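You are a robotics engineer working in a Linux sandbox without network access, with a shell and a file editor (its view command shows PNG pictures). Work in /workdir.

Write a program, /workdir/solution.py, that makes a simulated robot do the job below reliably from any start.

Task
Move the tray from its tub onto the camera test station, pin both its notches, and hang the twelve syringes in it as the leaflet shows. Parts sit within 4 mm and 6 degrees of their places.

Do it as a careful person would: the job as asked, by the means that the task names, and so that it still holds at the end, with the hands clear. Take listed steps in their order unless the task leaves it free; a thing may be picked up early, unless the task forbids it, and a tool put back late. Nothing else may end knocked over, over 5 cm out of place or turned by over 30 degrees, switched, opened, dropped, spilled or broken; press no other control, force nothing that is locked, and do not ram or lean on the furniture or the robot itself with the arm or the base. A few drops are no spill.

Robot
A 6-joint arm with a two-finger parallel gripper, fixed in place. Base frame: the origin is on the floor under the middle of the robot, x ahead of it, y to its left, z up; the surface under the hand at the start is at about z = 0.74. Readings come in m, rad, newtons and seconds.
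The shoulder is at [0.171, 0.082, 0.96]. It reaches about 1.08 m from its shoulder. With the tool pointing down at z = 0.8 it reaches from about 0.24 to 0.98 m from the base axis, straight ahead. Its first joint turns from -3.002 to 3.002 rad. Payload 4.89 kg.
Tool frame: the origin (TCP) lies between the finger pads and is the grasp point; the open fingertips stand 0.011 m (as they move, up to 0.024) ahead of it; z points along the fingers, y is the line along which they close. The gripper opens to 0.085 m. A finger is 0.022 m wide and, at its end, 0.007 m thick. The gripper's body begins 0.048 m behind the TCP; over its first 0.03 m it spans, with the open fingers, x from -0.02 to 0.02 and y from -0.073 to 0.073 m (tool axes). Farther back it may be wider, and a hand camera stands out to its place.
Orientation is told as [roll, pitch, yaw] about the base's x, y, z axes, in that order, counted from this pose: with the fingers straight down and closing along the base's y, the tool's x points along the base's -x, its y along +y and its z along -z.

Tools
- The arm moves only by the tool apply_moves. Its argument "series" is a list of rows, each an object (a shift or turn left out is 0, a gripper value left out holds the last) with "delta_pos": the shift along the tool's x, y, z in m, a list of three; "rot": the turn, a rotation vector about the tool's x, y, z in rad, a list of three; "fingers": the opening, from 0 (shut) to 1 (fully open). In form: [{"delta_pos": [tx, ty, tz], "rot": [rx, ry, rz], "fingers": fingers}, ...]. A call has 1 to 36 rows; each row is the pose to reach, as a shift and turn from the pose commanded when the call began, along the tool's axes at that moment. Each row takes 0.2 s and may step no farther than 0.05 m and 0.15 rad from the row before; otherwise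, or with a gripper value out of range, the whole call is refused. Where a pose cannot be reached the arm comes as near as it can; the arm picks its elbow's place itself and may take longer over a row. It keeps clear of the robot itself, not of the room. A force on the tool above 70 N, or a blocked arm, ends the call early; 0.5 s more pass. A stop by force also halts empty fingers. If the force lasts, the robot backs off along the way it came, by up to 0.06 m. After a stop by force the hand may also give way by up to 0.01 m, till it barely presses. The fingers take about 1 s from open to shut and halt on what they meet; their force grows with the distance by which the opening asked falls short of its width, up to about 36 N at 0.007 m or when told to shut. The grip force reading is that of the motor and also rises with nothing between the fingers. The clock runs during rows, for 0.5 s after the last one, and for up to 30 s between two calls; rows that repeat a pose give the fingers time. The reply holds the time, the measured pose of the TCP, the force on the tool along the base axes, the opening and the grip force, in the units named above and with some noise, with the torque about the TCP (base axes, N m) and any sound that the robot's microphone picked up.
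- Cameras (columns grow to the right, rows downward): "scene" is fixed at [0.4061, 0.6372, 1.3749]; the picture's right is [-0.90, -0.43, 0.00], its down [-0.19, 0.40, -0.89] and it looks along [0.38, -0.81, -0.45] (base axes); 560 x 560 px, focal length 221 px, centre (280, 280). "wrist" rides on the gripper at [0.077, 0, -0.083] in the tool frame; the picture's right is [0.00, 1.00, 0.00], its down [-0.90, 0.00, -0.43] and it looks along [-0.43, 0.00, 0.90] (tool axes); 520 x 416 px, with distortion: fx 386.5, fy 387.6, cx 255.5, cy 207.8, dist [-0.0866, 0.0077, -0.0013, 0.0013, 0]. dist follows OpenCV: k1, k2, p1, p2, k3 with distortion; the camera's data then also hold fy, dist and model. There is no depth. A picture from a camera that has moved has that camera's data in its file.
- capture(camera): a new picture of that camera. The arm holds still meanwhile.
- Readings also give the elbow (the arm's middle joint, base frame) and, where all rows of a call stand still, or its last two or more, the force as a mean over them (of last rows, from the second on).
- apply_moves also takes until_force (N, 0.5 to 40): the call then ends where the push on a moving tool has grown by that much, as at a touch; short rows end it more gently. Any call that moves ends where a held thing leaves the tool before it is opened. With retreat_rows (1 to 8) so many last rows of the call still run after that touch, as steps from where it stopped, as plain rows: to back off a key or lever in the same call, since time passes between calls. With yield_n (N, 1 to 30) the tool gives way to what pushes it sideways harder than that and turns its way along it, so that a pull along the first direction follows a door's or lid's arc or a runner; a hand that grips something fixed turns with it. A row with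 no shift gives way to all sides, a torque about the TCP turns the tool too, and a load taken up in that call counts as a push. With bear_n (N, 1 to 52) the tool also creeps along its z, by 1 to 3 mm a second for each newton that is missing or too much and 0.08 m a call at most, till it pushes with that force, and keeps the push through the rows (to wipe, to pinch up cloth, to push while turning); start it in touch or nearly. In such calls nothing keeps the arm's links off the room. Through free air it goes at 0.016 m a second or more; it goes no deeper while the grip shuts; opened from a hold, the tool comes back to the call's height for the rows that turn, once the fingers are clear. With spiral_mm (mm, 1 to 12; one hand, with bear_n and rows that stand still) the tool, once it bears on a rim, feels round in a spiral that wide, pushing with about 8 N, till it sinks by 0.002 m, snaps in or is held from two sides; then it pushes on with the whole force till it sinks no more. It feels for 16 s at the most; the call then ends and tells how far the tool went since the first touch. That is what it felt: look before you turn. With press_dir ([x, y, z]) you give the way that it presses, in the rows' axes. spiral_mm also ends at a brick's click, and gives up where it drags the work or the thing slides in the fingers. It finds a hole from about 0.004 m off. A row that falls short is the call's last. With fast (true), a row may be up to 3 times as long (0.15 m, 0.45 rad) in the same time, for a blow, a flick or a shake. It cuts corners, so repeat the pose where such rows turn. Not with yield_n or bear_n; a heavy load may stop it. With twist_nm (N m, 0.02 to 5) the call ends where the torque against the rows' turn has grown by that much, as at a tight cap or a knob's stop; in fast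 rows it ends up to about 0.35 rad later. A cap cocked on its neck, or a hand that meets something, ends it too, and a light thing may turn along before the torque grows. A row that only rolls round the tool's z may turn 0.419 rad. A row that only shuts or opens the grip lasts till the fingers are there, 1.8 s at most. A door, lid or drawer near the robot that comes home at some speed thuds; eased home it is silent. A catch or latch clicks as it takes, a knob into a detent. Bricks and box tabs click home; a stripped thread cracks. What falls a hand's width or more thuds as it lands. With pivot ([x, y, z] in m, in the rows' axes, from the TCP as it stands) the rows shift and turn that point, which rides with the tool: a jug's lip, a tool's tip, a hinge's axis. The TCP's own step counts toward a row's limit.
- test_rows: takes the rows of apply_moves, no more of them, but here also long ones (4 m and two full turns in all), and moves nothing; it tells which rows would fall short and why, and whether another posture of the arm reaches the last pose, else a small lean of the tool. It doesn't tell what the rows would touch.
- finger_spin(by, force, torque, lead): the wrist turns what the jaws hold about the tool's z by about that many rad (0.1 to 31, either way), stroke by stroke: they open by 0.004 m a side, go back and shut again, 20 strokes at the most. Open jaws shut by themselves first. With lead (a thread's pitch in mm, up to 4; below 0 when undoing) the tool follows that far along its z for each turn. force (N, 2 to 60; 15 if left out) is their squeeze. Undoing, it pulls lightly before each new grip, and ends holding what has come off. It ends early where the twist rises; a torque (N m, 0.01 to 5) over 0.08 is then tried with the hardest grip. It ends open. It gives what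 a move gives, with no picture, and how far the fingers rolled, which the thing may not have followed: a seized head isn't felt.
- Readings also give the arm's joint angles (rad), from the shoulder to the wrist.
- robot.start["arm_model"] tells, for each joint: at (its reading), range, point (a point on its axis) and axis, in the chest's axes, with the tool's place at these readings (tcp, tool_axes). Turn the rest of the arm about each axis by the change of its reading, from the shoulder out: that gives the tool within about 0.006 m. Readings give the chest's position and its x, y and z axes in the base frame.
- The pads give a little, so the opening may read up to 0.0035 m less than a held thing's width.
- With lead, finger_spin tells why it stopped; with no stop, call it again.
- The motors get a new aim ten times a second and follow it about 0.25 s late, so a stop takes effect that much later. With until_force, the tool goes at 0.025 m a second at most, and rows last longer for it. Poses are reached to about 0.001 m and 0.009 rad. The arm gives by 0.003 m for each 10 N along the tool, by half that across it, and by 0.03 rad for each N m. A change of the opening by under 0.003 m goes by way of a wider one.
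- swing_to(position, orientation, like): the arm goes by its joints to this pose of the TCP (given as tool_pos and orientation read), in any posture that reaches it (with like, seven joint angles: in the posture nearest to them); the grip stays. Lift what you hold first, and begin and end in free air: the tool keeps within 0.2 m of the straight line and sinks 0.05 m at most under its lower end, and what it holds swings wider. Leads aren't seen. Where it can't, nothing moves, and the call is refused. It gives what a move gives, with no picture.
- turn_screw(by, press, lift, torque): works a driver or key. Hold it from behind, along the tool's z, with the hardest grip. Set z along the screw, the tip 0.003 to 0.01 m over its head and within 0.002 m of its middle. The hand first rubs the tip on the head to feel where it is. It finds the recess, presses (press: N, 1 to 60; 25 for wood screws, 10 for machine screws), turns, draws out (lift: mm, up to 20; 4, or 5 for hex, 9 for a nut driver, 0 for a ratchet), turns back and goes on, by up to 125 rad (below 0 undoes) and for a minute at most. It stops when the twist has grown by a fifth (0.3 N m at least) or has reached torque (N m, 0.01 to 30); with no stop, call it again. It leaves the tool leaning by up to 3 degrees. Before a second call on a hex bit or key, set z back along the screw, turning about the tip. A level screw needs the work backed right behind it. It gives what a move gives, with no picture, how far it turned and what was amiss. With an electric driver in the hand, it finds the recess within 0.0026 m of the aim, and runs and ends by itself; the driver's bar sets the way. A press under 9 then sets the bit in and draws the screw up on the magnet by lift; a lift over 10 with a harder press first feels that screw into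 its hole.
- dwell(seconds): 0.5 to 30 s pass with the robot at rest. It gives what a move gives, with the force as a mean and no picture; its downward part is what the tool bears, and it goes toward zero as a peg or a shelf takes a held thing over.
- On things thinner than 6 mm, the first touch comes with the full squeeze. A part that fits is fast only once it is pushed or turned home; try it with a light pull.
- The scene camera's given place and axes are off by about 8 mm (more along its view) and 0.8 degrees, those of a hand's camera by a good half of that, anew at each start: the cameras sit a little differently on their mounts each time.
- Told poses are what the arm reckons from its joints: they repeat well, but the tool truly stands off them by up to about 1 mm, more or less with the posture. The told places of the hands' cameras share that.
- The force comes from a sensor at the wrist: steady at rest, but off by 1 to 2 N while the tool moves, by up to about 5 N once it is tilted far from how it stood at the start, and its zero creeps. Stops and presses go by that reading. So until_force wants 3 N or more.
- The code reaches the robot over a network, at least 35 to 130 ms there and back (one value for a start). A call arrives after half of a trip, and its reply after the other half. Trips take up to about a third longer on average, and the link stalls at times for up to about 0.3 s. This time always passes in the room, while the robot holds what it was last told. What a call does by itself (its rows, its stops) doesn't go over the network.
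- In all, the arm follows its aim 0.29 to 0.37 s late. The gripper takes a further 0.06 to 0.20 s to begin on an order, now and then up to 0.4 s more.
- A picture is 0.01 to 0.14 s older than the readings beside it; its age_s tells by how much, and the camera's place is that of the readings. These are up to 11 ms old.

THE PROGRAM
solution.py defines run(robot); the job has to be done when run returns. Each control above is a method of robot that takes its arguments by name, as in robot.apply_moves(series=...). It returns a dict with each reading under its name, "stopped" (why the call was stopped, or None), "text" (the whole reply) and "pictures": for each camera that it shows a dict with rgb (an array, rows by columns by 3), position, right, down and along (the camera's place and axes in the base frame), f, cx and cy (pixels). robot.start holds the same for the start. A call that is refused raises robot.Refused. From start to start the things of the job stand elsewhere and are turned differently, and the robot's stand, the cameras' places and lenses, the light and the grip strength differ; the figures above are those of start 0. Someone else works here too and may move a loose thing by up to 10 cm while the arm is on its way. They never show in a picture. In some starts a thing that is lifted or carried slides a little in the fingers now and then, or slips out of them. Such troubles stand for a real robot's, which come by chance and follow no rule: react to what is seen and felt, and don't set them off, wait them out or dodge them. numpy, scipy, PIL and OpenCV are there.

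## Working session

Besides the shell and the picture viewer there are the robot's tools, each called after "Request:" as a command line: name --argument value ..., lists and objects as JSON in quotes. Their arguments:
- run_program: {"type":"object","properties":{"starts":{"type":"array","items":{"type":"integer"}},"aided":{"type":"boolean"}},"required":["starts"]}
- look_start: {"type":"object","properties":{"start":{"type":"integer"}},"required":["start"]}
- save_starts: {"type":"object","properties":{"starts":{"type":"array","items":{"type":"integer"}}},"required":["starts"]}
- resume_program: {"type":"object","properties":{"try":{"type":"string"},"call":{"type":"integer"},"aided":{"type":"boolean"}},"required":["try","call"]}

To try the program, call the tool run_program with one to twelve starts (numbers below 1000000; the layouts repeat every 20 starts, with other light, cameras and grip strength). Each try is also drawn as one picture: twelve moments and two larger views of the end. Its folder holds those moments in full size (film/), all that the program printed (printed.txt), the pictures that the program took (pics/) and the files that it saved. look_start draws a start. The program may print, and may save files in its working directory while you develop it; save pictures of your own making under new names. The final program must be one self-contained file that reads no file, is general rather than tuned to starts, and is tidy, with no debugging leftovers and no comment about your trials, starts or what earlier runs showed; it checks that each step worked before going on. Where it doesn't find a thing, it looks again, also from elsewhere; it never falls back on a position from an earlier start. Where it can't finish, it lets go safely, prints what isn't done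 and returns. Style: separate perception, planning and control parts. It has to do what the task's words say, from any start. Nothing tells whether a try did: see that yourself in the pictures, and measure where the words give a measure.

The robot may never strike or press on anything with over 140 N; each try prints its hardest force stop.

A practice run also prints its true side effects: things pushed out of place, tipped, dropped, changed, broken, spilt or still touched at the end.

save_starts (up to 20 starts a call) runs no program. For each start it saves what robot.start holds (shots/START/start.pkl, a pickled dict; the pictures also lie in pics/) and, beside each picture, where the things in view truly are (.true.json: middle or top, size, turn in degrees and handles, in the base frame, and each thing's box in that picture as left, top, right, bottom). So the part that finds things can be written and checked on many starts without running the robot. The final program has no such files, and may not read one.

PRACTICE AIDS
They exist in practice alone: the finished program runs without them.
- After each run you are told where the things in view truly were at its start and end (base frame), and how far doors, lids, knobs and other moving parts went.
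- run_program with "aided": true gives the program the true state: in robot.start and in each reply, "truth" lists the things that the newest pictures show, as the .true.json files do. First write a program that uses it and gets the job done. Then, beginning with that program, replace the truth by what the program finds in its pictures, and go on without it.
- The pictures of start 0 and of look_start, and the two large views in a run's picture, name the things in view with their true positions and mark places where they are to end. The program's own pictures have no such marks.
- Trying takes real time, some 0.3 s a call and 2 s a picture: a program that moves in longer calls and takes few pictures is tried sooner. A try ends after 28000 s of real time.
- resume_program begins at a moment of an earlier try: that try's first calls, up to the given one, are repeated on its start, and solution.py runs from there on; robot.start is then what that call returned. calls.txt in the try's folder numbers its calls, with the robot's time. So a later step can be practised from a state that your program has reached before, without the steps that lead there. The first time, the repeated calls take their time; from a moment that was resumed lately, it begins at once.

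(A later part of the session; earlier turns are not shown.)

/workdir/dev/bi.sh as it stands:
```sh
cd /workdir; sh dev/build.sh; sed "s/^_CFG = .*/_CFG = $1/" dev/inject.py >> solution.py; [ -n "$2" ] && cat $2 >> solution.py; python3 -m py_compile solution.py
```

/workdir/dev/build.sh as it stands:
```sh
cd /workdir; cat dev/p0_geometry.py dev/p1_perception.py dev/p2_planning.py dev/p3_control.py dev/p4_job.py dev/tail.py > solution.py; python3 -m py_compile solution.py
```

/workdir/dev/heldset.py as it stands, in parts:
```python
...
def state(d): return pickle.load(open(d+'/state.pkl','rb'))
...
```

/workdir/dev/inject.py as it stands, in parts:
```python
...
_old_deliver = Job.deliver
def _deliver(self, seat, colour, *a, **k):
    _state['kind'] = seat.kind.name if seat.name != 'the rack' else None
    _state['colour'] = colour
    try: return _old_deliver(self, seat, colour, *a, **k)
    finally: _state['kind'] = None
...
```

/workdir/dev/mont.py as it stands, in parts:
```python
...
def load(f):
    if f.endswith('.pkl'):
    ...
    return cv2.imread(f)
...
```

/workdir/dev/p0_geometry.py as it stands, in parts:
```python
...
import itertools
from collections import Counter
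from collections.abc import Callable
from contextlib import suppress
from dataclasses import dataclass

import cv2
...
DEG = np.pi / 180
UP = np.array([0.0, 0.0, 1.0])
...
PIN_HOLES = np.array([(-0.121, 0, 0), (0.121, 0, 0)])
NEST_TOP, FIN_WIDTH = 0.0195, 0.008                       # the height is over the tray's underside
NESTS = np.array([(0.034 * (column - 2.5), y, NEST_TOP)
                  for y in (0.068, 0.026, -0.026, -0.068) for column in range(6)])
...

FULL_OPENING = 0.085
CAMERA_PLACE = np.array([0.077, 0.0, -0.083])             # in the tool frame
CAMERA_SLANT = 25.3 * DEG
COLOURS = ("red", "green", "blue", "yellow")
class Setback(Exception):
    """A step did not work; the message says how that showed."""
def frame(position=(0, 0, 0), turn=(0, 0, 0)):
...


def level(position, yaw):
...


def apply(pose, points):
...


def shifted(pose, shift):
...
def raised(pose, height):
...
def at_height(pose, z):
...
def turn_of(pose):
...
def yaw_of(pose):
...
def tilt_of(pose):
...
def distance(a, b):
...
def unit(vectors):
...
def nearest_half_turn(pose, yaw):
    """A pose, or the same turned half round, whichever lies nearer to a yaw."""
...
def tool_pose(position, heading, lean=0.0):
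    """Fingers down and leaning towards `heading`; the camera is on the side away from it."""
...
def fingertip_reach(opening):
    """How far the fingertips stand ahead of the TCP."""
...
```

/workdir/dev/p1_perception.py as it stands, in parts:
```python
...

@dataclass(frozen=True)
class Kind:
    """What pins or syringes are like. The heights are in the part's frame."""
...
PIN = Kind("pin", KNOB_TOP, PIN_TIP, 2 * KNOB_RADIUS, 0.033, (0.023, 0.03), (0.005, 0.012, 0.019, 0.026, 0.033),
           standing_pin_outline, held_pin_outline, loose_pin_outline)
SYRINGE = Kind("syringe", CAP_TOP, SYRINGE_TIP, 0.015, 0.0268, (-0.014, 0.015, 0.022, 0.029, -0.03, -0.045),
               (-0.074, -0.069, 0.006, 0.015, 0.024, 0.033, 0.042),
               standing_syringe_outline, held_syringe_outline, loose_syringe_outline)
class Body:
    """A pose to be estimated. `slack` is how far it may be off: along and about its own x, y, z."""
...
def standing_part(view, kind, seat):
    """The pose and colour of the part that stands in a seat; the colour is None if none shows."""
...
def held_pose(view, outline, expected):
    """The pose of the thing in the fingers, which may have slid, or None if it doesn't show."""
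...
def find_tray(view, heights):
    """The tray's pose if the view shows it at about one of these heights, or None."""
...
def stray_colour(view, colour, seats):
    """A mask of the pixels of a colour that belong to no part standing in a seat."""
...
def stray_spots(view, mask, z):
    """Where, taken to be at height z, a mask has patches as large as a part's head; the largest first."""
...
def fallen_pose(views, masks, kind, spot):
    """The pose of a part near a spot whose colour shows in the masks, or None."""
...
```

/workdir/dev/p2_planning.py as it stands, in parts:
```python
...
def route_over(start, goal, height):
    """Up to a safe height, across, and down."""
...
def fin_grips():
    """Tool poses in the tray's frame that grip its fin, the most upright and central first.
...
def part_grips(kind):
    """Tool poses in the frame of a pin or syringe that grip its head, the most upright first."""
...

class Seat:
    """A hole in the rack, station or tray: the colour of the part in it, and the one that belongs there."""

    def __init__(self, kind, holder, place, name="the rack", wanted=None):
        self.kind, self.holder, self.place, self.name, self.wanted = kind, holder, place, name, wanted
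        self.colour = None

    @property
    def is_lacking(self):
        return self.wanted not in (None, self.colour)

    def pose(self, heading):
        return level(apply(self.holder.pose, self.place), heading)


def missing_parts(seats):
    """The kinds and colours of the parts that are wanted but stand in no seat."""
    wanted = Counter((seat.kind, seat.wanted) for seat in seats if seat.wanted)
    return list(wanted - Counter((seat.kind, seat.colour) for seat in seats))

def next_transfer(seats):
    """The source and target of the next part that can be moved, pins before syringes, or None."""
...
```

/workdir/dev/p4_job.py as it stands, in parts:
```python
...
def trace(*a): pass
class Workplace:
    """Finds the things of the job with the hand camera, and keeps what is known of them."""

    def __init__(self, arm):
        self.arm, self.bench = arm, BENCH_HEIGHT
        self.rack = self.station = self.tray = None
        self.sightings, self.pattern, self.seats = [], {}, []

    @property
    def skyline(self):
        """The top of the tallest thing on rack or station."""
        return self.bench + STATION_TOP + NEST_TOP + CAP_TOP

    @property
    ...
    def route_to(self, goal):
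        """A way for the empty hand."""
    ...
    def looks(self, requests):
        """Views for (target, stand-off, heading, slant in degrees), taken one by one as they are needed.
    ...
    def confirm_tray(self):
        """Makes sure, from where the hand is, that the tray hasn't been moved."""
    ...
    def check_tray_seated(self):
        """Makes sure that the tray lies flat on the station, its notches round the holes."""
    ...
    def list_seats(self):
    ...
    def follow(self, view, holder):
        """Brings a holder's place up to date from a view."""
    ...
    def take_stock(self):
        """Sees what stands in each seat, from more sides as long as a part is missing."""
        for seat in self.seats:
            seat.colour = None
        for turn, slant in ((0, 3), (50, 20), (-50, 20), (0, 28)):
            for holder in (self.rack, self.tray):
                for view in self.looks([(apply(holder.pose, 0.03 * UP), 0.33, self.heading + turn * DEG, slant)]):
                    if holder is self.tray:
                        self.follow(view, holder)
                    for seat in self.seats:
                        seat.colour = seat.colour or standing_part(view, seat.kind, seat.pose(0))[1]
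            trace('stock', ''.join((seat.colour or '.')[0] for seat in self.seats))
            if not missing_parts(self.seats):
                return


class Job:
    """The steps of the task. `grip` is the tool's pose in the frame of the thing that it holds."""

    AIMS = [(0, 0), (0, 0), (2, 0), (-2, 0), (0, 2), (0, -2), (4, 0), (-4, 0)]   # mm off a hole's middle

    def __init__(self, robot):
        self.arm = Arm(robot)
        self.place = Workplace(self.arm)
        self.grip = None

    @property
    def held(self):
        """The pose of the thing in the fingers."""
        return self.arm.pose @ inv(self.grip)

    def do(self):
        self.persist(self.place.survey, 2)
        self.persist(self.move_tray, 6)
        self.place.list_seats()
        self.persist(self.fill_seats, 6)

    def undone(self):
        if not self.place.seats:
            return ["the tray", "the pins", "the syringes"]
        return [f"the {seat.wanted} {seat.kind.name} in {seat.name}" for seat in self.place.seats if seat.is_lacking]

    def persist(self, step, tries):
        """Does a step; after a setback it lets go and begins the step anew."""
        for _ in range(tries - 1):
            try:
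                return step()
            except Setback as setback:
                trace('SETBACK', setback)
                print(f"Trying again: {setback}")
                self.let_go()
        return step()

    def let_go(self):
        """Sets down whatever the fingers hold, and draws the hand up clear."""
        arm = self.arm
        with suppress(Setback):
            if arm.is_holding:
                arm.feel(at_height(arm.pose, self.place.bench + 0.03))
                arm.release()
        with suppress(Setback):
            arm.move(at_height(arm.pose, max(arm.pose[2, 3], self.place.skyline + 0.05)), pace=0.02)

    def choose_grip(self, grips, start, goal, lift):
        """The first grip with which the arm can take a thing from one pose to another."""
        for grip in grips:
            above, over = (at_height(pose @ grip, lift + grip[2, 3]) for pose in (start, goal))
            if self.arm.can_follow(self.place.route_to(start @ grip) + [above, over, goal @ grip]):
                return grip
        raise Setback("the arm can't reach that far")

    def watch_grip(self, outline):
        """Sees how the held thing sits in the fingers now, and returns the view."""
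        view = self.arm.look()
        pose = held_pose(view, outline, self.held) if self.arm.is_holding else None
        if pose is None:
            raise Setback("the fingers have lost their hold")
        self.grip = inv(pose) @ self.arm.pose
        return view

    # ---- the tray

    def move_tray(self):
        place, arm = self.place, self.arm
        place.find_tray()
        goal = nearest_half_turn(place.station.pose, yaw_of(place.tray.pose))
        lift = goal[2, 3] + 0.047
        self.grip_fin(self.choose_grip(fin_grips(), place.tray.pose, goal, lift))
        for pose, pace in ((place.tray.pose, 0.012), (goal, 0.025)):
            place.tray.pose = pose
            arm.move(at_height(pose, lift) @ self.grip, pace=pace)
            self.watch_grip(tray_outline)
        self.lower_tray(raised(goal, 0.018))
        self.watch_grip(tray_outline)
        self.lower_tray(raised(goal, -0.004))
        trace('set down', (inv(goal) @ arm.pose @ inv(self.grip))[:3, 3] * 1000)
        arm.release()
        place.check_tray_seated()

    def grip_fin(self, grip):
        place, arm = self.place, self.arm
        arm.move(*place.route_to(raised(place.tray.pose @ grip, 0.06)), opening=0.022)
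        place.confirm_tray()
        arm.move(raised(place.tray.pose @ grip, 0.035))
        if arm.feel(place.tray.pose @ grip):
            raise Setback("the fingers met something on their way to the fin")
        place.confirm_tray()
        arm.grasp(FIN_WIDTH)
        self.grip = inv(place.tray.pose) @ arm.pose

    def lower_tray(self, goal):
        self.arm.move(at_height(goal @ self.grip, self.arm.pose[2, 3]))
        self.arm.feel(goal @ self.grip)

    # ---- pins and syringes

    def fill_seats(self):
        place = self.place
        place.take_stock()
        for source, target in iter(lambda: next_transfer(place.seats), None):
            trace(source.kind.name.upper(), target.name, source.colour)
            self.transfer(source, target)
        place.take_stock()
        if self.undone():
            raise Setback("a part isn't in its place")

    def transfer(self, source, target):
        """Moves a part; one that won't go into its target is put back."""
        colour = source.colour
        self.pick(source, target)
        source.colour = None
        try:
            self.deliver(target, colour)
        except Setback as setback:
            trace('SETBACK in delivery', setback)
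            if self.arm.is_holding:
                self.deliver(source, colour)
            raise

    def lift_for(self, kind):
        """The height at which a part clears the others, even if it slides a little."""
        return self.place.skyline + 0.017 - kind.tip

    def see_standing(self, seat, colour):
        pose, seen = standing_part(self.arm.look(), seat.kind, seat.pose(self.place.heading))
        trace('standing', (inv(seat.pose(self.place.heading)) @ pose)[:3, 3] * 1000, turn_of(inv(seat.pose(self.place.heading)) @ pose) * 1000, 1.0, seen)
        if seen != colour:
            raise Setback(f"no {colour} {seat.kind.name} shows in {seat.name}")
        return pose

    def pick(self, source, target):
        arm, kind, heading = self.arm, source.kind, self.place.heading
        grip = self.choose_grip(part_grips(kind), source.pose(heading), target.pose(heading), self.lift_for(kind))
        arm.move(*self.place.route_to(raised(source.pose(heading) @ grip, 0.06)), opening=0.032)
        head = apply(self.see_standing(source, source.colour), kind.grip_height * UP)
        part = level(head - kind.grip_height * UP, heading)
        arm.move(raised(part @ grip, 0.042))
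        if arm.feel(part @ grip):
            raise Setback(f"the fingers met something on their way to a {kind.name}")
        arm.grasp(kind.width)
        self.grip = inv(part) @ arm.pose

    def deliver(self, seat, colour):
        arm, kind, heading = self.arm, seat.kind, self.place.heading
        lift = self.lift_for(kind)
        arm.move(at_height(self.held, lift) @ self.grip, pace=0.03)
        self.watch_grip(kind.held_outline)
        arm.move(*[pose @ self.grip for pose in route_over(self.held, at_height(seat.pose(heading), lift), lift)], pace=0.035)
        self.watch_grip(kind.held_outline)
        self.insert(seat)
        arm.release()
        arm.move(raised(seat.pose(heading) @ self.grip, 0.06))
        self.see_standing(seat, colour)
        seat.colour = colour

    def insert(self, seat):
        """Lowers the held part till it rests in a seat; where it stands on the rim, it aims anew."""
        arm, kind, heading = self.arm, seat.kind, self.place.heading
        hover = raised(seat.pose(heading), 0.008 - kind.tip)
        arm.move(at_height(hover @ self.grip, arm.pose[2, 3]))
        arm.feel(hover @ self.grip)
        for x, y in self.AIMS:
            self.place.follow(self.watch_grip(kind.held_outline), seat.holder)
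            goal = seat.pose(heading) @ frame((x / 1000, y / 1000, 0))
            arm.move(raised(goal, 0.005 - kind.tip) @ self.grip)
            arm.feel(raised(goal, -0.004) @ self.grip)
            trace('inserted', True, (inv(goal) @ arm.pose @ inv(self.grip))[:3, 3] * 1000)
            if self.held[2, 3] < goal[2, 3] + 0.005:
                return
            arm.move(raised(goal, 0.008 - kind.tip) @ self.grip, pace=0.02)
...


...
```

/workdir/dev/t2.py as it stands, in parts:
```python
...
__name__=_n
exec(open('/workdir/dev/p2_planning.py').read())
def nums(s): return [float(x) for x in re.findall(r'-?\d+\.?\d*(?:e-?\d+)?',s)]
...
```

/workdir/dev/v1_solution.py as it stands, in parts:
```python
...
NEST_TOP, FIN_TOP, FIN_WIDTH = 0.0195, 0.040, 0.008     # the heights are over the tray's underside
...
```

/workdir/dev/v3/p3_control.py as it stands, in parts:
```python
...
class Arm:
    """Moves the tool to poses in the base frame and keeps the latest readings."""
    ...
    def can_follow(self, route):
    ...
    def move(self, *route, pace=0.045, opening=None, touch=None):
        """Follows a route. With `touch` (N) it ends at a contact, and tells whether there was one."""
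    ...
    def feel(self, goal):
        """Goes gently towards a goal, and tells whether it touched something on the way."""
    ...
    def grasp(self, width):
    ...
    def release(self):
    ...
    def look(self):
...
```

```bash
cd /workdir; python3 - <<'EOF'
p=open('dev/p0_geometry.py').read()
p=p.replace("from collections import Counter\nfrom collections.abc import Callable\nfrom contextlib import suppress\nfrom dataclasses import dataclass\n","from collections import Counter\nfrom contextlib import suppress\nfrom typing import Callable, NamedTuple\n")
p=p.replace('''NEST_TOP, FIN_WIDTH = 0.0195, 0.008                       # the height is over the tray's underside
''','''TRAY_FLOOR, NEST_TOP, FIN_TOP = 0.005, 0.0195, 0.042      # over the tray's underside
FIN_WIDTH, FLANGE_RADIUS = 0.008, 0.0115
''')
p=p.replace("FULL_OPENING = 0.085\n","FULL_OPENING, NARROW_OPENING = 0.085, 0.028\n")
open('dev/p0_geometry.py','w').write(p)
p=open('dev/p1_perception.py').read()
p=p.replace("@dataclass(frozen=True)\nclass Kind:","class Kind(NamedTuple):")
open('dev/p1_perception.py','w').write(p)

p=open('dev/p2_planning.py').read()
p=p.replace('''class Seat:''','''def slanted_grips(kind):
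    """Grips on the head with a corner of the pads, by which a fallen part can be stood in the rack."""
    reach = fingertip_reach(kind.width)
    for lean, bite in itertools.product((0, 15, 30, 40, 50), (0.011, 0.008, 0.006)):
        pose = tool_pose((0, 0, 0), 0, lean * DEG)
        leading, lowest = apply(pose, [(-0.011, 0, reach), (0.011, 0, reach)])
        yield shifted(pose, (bite - leading[0], 0, kind.grip_height - reach - lowest[2]))


def crosswise_grips(kind):
    """Grips from the side, by which a fallen part can only be laid elsewhere."""
    reach = fingertip_reach(kind.width)
    for bite, lean, height, roll in itertools.product((0.008, 0.005, 0.003), (90, 70, 110),
                                                      kind.crosswise_heights, (0, np.pi)):
        depth = bite - 0.011 * abs(np.cos(lean * DEG))
        yield tool_pose((depth, 0, height), 0, lean * DEG) @ level((0, 0, -reach), roll)


def box_points(x, y, z, spacing):
    axes = [np.linspace(low, high, int((high - low) / spacing) + 2) for low, high in (x, y, z)]
    return np.stack(np.meshgrid(*axes), -1).reshape(-1, 3)


FINGER = np.vstack([box_points((-0.011, 0.011), (0, 0.008), (0.003, fingertip_reach(NARROW_OPENING)), 0.004),
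                    box_points((-0.012, 0.012), (0, 0.016), (-0.014, 0.003), 0.006)]) + (0, NARROW_OPENING / 2, 0)
HAND = np.vstack([FINGER, FINGER * (1, -1, 1),
                  box_points((-0.02, 0.02), (-0.052, 0.052), (-0.048, -0.02), 0.012),      # links
                  box_points((-0.02, 0.02), (-0.066, 0.066), (-0.078, -0.048), 0.012),     # body
                  box_points((-0.045, 0.045), (-0.045, 0.045), (-0.23, -0.078), 0.018),
                  box_points((0.04, 0.105), (-0.025, 0.025), (-0.12, -0.065), 0.014),      # camera
                  box_points((-0.16, 0.16), (-0.16, 0.16), (-0.35, -0.23), 0.05)])         # wrist


def hand_fits(tool, obstacles):
    """Whether the hand keeps off upright blocks, each given by the pose and half sizes of its top."""
    for top, half in obstacles:
        points, corner = apply(inv(top) @ tool, HAND), min(*half, 0.01)
        beside = norm(np.maximum(np.abs(points[:, :2]) - half + corner, 0), axis=1) - corner
        if np.maximum(beside, points[:, 2]).min() < 0.0015:
            return False
    return True


def backed_off(tool):
    return tool @ frame((0, 0, -0.025))


def open_grips(part, grips, obstacles):
    """The grips that are free from above, each with the part's pose spun about its axis to suit."""
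    spun = [part @ level((0, 0, 0), spin * DEG) for spin in range(0, 360, 10)]
    for grip in grips:
        for pose in sorted(spun, key=lambda pose: -tilt_of(pose @ grip))[:9]:
            tool = pose @ grip
            if tilt_of(tool) > 129 * DEG and hand_fits(tool, obstacles) and hand_fits(backed_off(tool), obstacles):
                yield pose, grip


class Seat:''',1)
p=p.replace('''        return level(apply(self.holder.pose, self.place), heading)
''','''        return level(apply(self.holder.pose, self.place), heading)

    def lying_pose(self):
        """The pose of a part that lies with its flange in this hole, the head towards the holder's side."""
        outward = level(self.place + FLANGE_RADIUS * UP, 0 if self.place[0] > 0 else np.pi)
        return self.holder.pose @ outward @ frame(turn=(0, np.pi / 2, 0))
''',1)
open('dev/p2_planning.py','w').write(p)

p=open('dev/p4_job.py').read()
p=p.replace('''            if not missing_parts(self.seats):
                return
''','''            if not missing_parts(self.seats):
                return

    def find_fallen(self, kind, colour):
        """The pose of a part that lies loose on or round the rack and the station."""
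        height = self.station.pose[2, 3]
        search = [(apply(self.station.pose, (x, y, 0)), 0.36, self.heading + turn * DEG, slant)
                  for y, turn, slant in ((0, 0, 8), (0.15, 0, 3), (-0.1, 0, 30), (0, 60, 30), (0, -60, 30))
                  for x in (0.165, -0.05, 0.35)]
        for view in self.looks(search):
            for spot in stray_spots(view, stray_colour(view, colour, self.seats), height):
                if apply(inv(self.station.pose), spot)[1] > self.LEAFLET_LINE:
                    continue
                views = [view, *self.looks((spot, 0.33, self.heading + turn * DEG, slant)
                                           for turn, slant in ((0, 3), (60, 22), (0, 28), (-60, 22)))]
                pose = fallen_pose(views, [stray_colour(v, colour, self.seats) for v in views], kind, spot)
                if pose is not None:
                    return pose
        raise Setback(f"a {colour} {kind.name} is nowhere to be seen")

    def obstacles(self):
        station = self.station.pose
        blocks = [(frame(self.bench * UP), (2, 2)), (self.rack.pose, (0.08, 0.14)),
                  (raised(station, TRAY_FLOOR), (0.14, 0.116)), (raised(self.tray.pose, FIN_TOP), (0.033, 0.004)),
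                  (station @ frame((0, self.LEAFLET_LINE + 0.5, 0.2)), (1, 0.5))]
        return blocks + [(raised(seat.pose(0), seat.kind.top if seat.colour else 0), (0.0096, 0.0096))
                         for seat in self.seats]
''',1)
p=p.replace('''keeps what is known of them."""

''','''keeps what is known of them."""

    LEAFLET_LINE = 0.27    # so far behind the station's middle the bench is no longer free

''',1)

a=p.index('class Job:')
job='''class Job:
    """The steps of the task.

    Of the thing in the fingers, `outline` is how it looks and `grip` is the tool's pose in its frame.
    """

    AIMS = [(0, 0), (0, 0), (2, 0), (-2, 0), (0, 2), (0, -2), (4, 0), (-4, 0)]   # mm off a hole's middle

    def __init__(self, robot):
        self.arm = Arm(robot)
        self.place = Workplace(self.arm)
        self.grip = self.outline = None

    @property
    def held(self):
        """The pose of the thing in the fingers."""
        return self.arm.pose @ inv(self.grip)

    def do(self):
        self.persist(self.place.survey, 2)
        self.persist(self.move_tray, 6)
        self.place.list_seats()
        self.persist(self.fill_seats, 6)

    def undone(self):
        if not self.place.seats:
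            return ["the tray", "the pins", "the syringes"]
        return [f"the {seat.wanted} {seat.kind.name} in {seat.name}" for seat in self.place.seats if seat.is_lacking]

    def persist(self, step, tries):
        """Does a step; after a setback it lets go and begins the step anew."""
        for tries_left in reversed(range(tries)):
            try:
                return step()
            except Setback as setback:
                trace('SETBACK', setback)
                print(f"Setback: {setback}")
                self.let_go()
                if not tries_left:
                    raise

    def let_go(self):
        """Sets down whatever the fingers hold, and draws the hand up clear."""
        arm = self.arm
        with suppress(Setback):
            if arm.is_holding:
                arm.feel(at_height(arm.pose, self.place.bench + 0.03))
                arm.release()
        with suppress(Setback):
            arm.move(at_height(arm.pose, max(arm.pose[2, 3], self.place.skyline + 0.05)), pace=0.02)

    def choose_grip(self, grips, start, goal, lift):
        """The first grip with which the arm can take a thing from one pose to another."""
        for grip in grips:
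            above, over = (at_height(pose @ grip, lift + grip[2, 3]) for pose in (start, goal))
            if self.arm.can_follow(self.place.route_to(start @ grip) + [above, over, goal @ grip]):
                return grip
        raise Setback("the arm can't reach that far")

    def take_hold(self, pose, width, outline):
        self.arm.grasp(width)
        self.grip, self.outline = inv(pose) @ self.arm.pose, outline

    def watch_grip(self):
        """Sees how the held thing sits in the fingers now, and returns the view."""
        view = self.arm.look()
        pose = held_pose(view, self.outline, self.held) if self.arm.is_holding else None
        if pose is None:
            raise Setback("the fingers have lost their hold")
        self.grip = inv(pose) @ self.arm.pose
        return view

    # ---- the tray

    def move_tray(self):
        place, arm = self.place, self.arm
        place.find_tray()
        goal = nearest_half_turn(place.station.pose, yaw_of(place.tray.pose))
        lift = goal[2, 3] + 0.047
        self.grip_fin(self.choose_grip(fin_grips(), place.tray.pose, goal, lift))
        for pose, pace in ((place.tray.pose, 0.012), (goal, 0.025)):
            place.tray.pose = pose
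            arm.move(at_height(pose, lift) @ self.grip, pace=pace)
            self.watch_grip()
        self.lower_tray(raised(goal, 0.018))
        self.watch_grip()
        self.lower_tray(raised(goal, -0.004))
        trace('set down', (inv(goal) @ arm.pose @ inv(self.grip))[:3, 3] * 1000)
        arm.release()
        place.check_tray_seated()

    def grip_fin(self, grip):
        place, arm = self.place, self.arm
        arm.move(*place.route_to(raised(place.tray.pose @ grip, 0.06)), opening=0.022)
        place.confirm_tray()
        arm.move(raised(place.tray.pose @ grip, 0.035))
        if arm.feel(place.tray.pose @ grip):
            raise Setback("the fingers met something on their way to the fin")
        place.confirm_tray()
        self.take_hold(place.tray.pose, FIN_WIDTH, tray_outline)

    def lower_tray(self, goal):
        self.arm.move(at_height(goal @ self.grip, self.arm.pose[2, 3]))
        self.arm.feel(goal @ self.grip)

    # ---- pins and syringes

    def fill_seats(self):
        """Moves all parts to their seats; one that stays lost doesn't hold up the others."""
        place = self.place
        with suppress(Setback):
            self.persist(self.gather_parts, 3)
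        for source, target in iter(lambda: next_transfer(place.seats), None):
            trace(source.kind.name.upper(), target.name, source.colour)
            self.transfer(source, target)
        place.take_stock()
        if self.undone():
            raise Setback("a part isn't in its place")

    def transfer(self, source, target):
        """Moves a part; one that won't go into its target is put back."""
        colour = source.colour
        self.pick(source, target)
        source.colour = None
        try:
            self.deliver(target)
        except Setback as setback:
            trace('SETBACK in delivery', setback)
            if self.arm.is_holding:
                self.deliver(source)
            raise
        self.see_standing(target, colour)
        target.colour = colour

    def lift_for(self, kind):
        """The height at which a part clears the others, even if it slides a little."""
        return self.place.skyline + 0.017 - kind.tip

    def see_standing(self, seat, colour):
        pose, seen = standing_part(self.arm.look(), seat.kind, seat.pose(self.place.heading))
        trace('standing', (inv(seat.pose(self.place.heading)) @ pose)[:3, 3] * 1000, turn_of(inv(seat.pose(self.place.heading)) @ pose) * 1000, 1.0, seen)
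        if seen != colour:
            raise Setback(f"no {colour} {seat.kind.name} shows in {seat.name}")
        return pose

    def pick(self, source, target):
        arm, kind, heading = self.arm, source.kind, self.place.heading
        grip = self.choose_grip(part_grips(kind), source.pose(heading), target.pose(heading), self.lift_for(kind))
        arm.move(*self.place.route_to(raised(source.pose(heading) @ grip, 0.06)), opening=0.032)
        head = apply(self.see_standing(source, source.colour), kind.grip_height * UP)
        part = level(head - kind.grip_height * UP, heading)
        arm.move(raised(part @ grip, 0.042))
        if arm.feel(part @ grip):
            raise Setback(f"the fingers met something on their way to a {kind.name}")
        self.take_hold(part, kind.width, kind.held_outline)

    def deliver(self, seat):
        arm, place, lift = self.arm, seat.pose(self.place.heading), self.lift_for(seat.kind)
        arm.move(at_height(self.held, lift) @ self.grip, pace=0.03)
        self.watch_grip()
        arm.move(*[pose @ self.grip for pose in route_over(self.held, at_height(place, lift), lift)], pace=0.035)
        self.watch_grip()
        self.insert(seat)
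        arm.release()
        arm.move(raised(arm.pose, 0.06))

    def insert(self, seat):
        """Lowers the held part till it rests in a seat; where it stands on the rim, it aims anew."""
        arm, kind, heading = self.arm, seat.kind, self.place.heading
        hover = raised(seat.pose(heading), 0.008 - kind.tip)
        arm.move(at_height(hover @ self.grip, arm.pose[2, 3]))
        arm.feel(hover @ self.grip)
        for x, y in self.AIMS:
            self.place.follow(self.watch_grip(), seat.holder)
            goal = seat.pose(heading) @ frame((x / 1000, y / 1000, 0))
            arm.move(raised(goal, 0.005 - kind.tip) @ self.grip)
            arm.feel(raised(goal, -0.004) @ self.grip)
            trace('inserted', True, (inv(goal) @ arm.pose @ inv(self.grip))[:3, 3] * 1000)
            if self.held[2, 3] < goal[2, 3] + 0.005:
                return
            arm.move(raised(goal, 0.008 - kind.tip) @ self.grip, pace=0.02)
        raise Setback(f"a {kind.name} won't go into {seat.name}")

    # ---- parts that have fallen

    def gather_parts(self):
        """Takes stock, and stands each fallen part in the rack again."""
        self.place.take_stock()
        for kind, colour in missing_parts(self.place.seats):
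            if not (self.rescue(kind, colour) or self.rescue(kind, colour)):
                raise Setback(f"a fallen {kind.name} can't be stood up")
            self.place.take_stock()

    def rescue(self, kind, colour):
        """Stands a fallen part in the rack, or else lays it on top where that is easier; tells if it stands."""
        arm, high = self.arm, self.place.skyline + 0.13
        part, grip, goal, seat = self.plan_rescue(kind, self.place.find_fallen(kind, colour), high)
        trace('NOTE rescue', seat and seat.place, grip[:3, 3] * 1000, 'lean', 180 - tilt_of(grip) / DEG, 'tilt', 180 - tilt_of(part @ grip) / DEG)
        tool = part @ grip
        arm.move(*route_over(arm.pose, raised(backed_off(tool), 0.03), high), opening=NARROW_OPENING)
        if (arm.feel(backed_off(tool)) or arm.feel(tool)) and distance(arm.pose, tool) > 0.004:
            raise Setback(f"the fingers met something on their way to a fallen {kind.name}")
        self.take_hold(part, kind.width, kind.loose_outline)
        if arm.feel(shifted(arm.pose, 0.07 * (part[:3, 2] if tilt_of(part) < 70 * DEG else UP))):
            raise Setback(f"a fallen {kind.name} is caught")
        arm.move(at_height(arm.pose, high), at_height(goal @ grip, high), pace=0.03)
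        if seat:
            self.deliver(seat)
        else:
            arm.move(raised(goal @ self.grip, 0.06))
            arm.feel(raised(goal @ self.grip, -0.004))
            arm.release()
        return seat is not None

    def plan_rescue(self, kind, fallen, high):
        """The part's pose, a grip, a goal on the rack, and the seat there if the part is to stand in it."""
        place, obstacles = self.place, self.place.obstacles()
        free = [seat for seat in place.seats if seat.holder is place.rack and not seat.colour]
        standing = [(seat.pose(place.heading), seat) for seat in free if seat.kind is kind]
        lying = [(seat.lying_pose(), None) for seat in reversed(free) if seat.kind is PIN]
        for grips, goals in ((slanted_grips(kind), standing), (crosswise_grips(kind), lying)):
            for (part, grip), (goal, seat) in ((a, b) for a in open_grips(fallen, grips, obstacles) for b in goals):
                route = route_over(self.arm.pose, part @ grip, high) + route_over(part @ grip, goal @ grip, high)
                if hand_fits(goal @ grip, obstacles) and self.arm.can_follow(route):
                    return part, grip, goal, seat
        raise Setback(f"a fallen {kind.name} lies where the fingers can't get at it")


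def run(robot):
    job = Job(robot)
    try:
        job.do()
        print("Done: the tray is pinned on the station and holds the syringes as the leaflet shows.")
    except Setback:
        print(f"Gave up. Not done: {'; '.join(job.undone()) or 'the last check'}")
'''
open('dev/p4_job.py','w').write(p[:a]+job)
p=open('dev/inject.py').read()
p=p.replace('''def _deliver(self, seat, colour, *a, **k):''','''def _deliver(self, seat, *a, **k):''').replace("_state['colour'] = colour","_state['colour'] = seat.wanted").replace("_old_deliver(self, seat, colour, *a, **k)","_old_deliver(self, seat, *a, **k)")
open('dev/inject.py','w').write(p)
EOF
cat > dev/tplan.py <<'EOF'
import pickle,time,sys
__name__='x'
exec(''.join(open('/workdir/dev/%s.py'%n).read() for n in ('p0_geometry','p1_perception','p2_planning','p3_control','p4_job')))
np.set_printoptions(precision=3,suppress=True,linewidth=200)
class R: pass
def job_for(s,stock):
    r=R(); r.start=pickle.load(open('/workdir/shots/%d/start.pkl'%s,'rb')); j=Job(r); p=j.place
    st=pickle.load(open('/workdir/runs/015_start%d/state.pkl'%s,'rb'))
    p.rack,p.station,p.tray=(Body(st[k]) for k in ('rack','station','tray')); p.bench=st['bench']; p.pattern=st['pattern']; p.list_seats()
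    for seat,c in zip(p.seats,stock): seat.colour={k[0]:k for k in COLOURS}.get(c)
    return j
def pose_of(mid,axis,kind=SYRINGE):
    axis=unit(np.array(axis)); rv=np.cross(UP,axis); P=frame(mid,unit(rv)*np.arccos(axis[2])); return P@frame(-(kind.top+kind.tip)/2*UP)
def stocks(s):
    L=open('/workdir/runs/015_start%d/log.txt'%s).read().split('\n'); return [next(l for l in L[i:] if l.startswith('stock')).split()[1] for i,l in enumerate(L) if l.startswith('NOTE')]
C=[(0,1,[ 0.8157,-0.1464,0.8513],[0.3974,0.9163,0.0497]),(3,0,[0.8743,-0.2208,0.7503],[-0.9561,-0.2822,0.0786]),(3,1,[0.4335,-0.2875,0.8434],[-0.7056,-0.7059,0.0622]),(3,2,[0.6174,-0.2572,0.7505],[0.8981,-0.4344,0.069]),(7,0,[0.8723,-0.1146,0.8419],[0.7,0.7112,0.0648]),(7,1,[0.6798,-0.262,0.8407],[-0.8852,-0.4186,0.2029]),(7,2,[0.7154,-0.2783,0.8453],[-0.9356,0.2106,0.2833]),(16,1,[0.646,-0.2157,0.8409],[-0.0875,0.9914,0.0971])]
def show(j,kind,P):
    t=time.time()
    try:
        part,grip,goal,seat=j.plan_rescue(kind,P,j.place.skyline+0.13); print('   ',seat and seat.place, grip[:3,3]*1000,'lean %.0f tilt %.0f'%(180-tilt_of(grip)/DEG,180-tilt_of(part@grip)/DEG),round(time.time()-t,1)); return goal if seat is None else None
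    except Setback as e: print('   ',e,round(time.time()-t,1))
for s,k,mid,ax in C:
    st=stocks(s)[k]; print(s,k,st); j=job_for(s,st); g=show(j,SYRINGE,pose_of(mid,ax))
    if g is not None: show(j,SYRINGE,g)
for s in (0,3,7,16):
    for st,i in (('.yrrrrbbbbgggg',0),('..rrrrbbbbggggy',1)):
        j=job_for(s,st); print('pin',s,i); show(j,PIN,raised(j.place.seats[i].lying_pose(),-0.0015))
EOF
python3 dev/tplan.py
```

```text
0 1 ...rrr.bbb..ggyyr.b.g...................
    None [-19.626   0.    -45.   ] lean 90 tilt 4 0.5
    [-0.05  -0.055  0.   ] [-14.97    0.     28.577] lean 40 tilt 50 0.0
3 0 ...rrrbbbbggggyy........................
    a fallen syringe lies where the fingers can't get at it 0.2
3 1 ....rr.bbb.gggyyr.b.....................
    [-0.05  -0.055  0.   ] [-11.97    0.     28.577] lean 40 tilt 47 0.0
3 2 .....r..bb...gyyr.b.g..g.r..............
    a fallen syringe lies where the fingers can't get at it 0.1
7 0 ...rrr.bbbggggyyr.......................
    a fallen syringe lies where the fingers can't get at it 1.2
7 1 ....rr.......gyyr.b.g..g.r.bb...........
    [-0.05  -0.055  0.   ] [-9.839  0.    29.269] lean 30 tilt 48 0.0
7 2 .....r........yyr.b.g..g.r.bb.g.........
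    [-0.05  -0.055  0.   ] [-9.839  0.    29.269] lean 30 tilt 47 0.9
16 1 ....rr..bb..ggyyr.b.g..g.r..............
    None [-17.626   0.    -45.   ] lean 90 tilt 7 0.6
    [-0.05  -0.055  0.   ] [-14.97    0.     28.577] lean 40 tilt 50 0.0
pin 0 0
    [-0.03 -0.11  0.  ] [-14.916   0.     34.797] lean 40 tilt 50 0.0
pin 0 1
    [-0.03 -0.11  0.  ] [-14.916   0.     34.797] lean 40 tilt 50 0.0
pin 3 0
    [-0.03 -0.11  0.  ] [-14.916   0.     34.797] lean 40 tilt 50 0.0
pin 3 1
    [-0.03 -0.11  0.  ] [-14.916   0.     34.797] lean 40 tilt 50 0.0
pin 7 0
    [-0.03 -0.11  0.  ] [-14.916   0.     34.797] lean 40 tilt 50 0.0
pin 7 1
    [-0.03 -0.11  0.  ] [-14.916   0.     34.797] lean 40 tilt 50 0.0
pin 16 0
    [-0.03 -0.11  0.  ] [-14.916   0.     34.797] lean 40 tilt 50 0.0
pin 16 1
    [-0.03 -0.11  0.  ] [-14.916   0.     34.797] lean 40 tilt 50 0.0
```

```bash
cd /workdir; sed -i 's/NARROW_OPENING = 0.085, 0.028/NARROW_OPENING = 0.085, 0.024/' dev/p0_geometry.py; sed -i 's/(-0.014, 0.015, 0.022, 0.029, -0.03, -0.045)/(-0.014, 0.015, 0.023, 0.032, -0.03, -0.045)/' dev/p1_perception.py; python3 dev/tplan.py | head -19; sh dev/bi.sh "dict(syringe=0.25, pin=0.4, each=1, most=3, lift=0.1, seed=1)"
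```

```text
0 1 ...rrr.bbb..ggyyr.b.g...................
    None [-19.626   0.    -45.   ] lean 90 tilt 4 0.7
    [-0.05  -0.055  0.   ] [-14.97    0.     28.577] lean 40 tilt 50 0.0
3 0 ...rrrbbbbggggyy........................
    a fallen syringe lies where the fingers can't get at it 0.3
3 1 ....rr.bbb.gggyyr.b.....................
    [-0.05  -0.055  0.   ] [-11.97    0.     28.577] lean 40 tilt 47 0.0
3 2 .....r..bb...gyyr.b.g..g.r..............
    a fallen syringe lies where the fingers can't get at it 0.2
7 0 ...rrr.bbbggggyyr.......................
    None [-17.024   0.     39.739] lean 70 tilt 22 0.4
    [-0.05  -0.055  0.   ] [-14.97    0.     28.577] lean 40 tilt 50 0.0
7 1 ....rr.......gyyr.b.g..g.r.bb...........
    [-0.05  -0.055  0.   ] [-9.839  0.    29.269] lean 30 tilt 48 0.0
7 2 .....r........yyr.b.g..g.r.bb.g.........
    [-0.05  -0.055  0.   ] [-9.839  0.    29.269] lean 30 tilt 47 0.8
16 1 ....rr..bb..ggyyr.b.g..g.r..............
    None [-20.024   0.    -37.261] lean 70 tilt 15 0.7
    [-0.05  -0.055  0.   ] [-14.97    0.     28.577] lean 40 tilt 50 0.0
```

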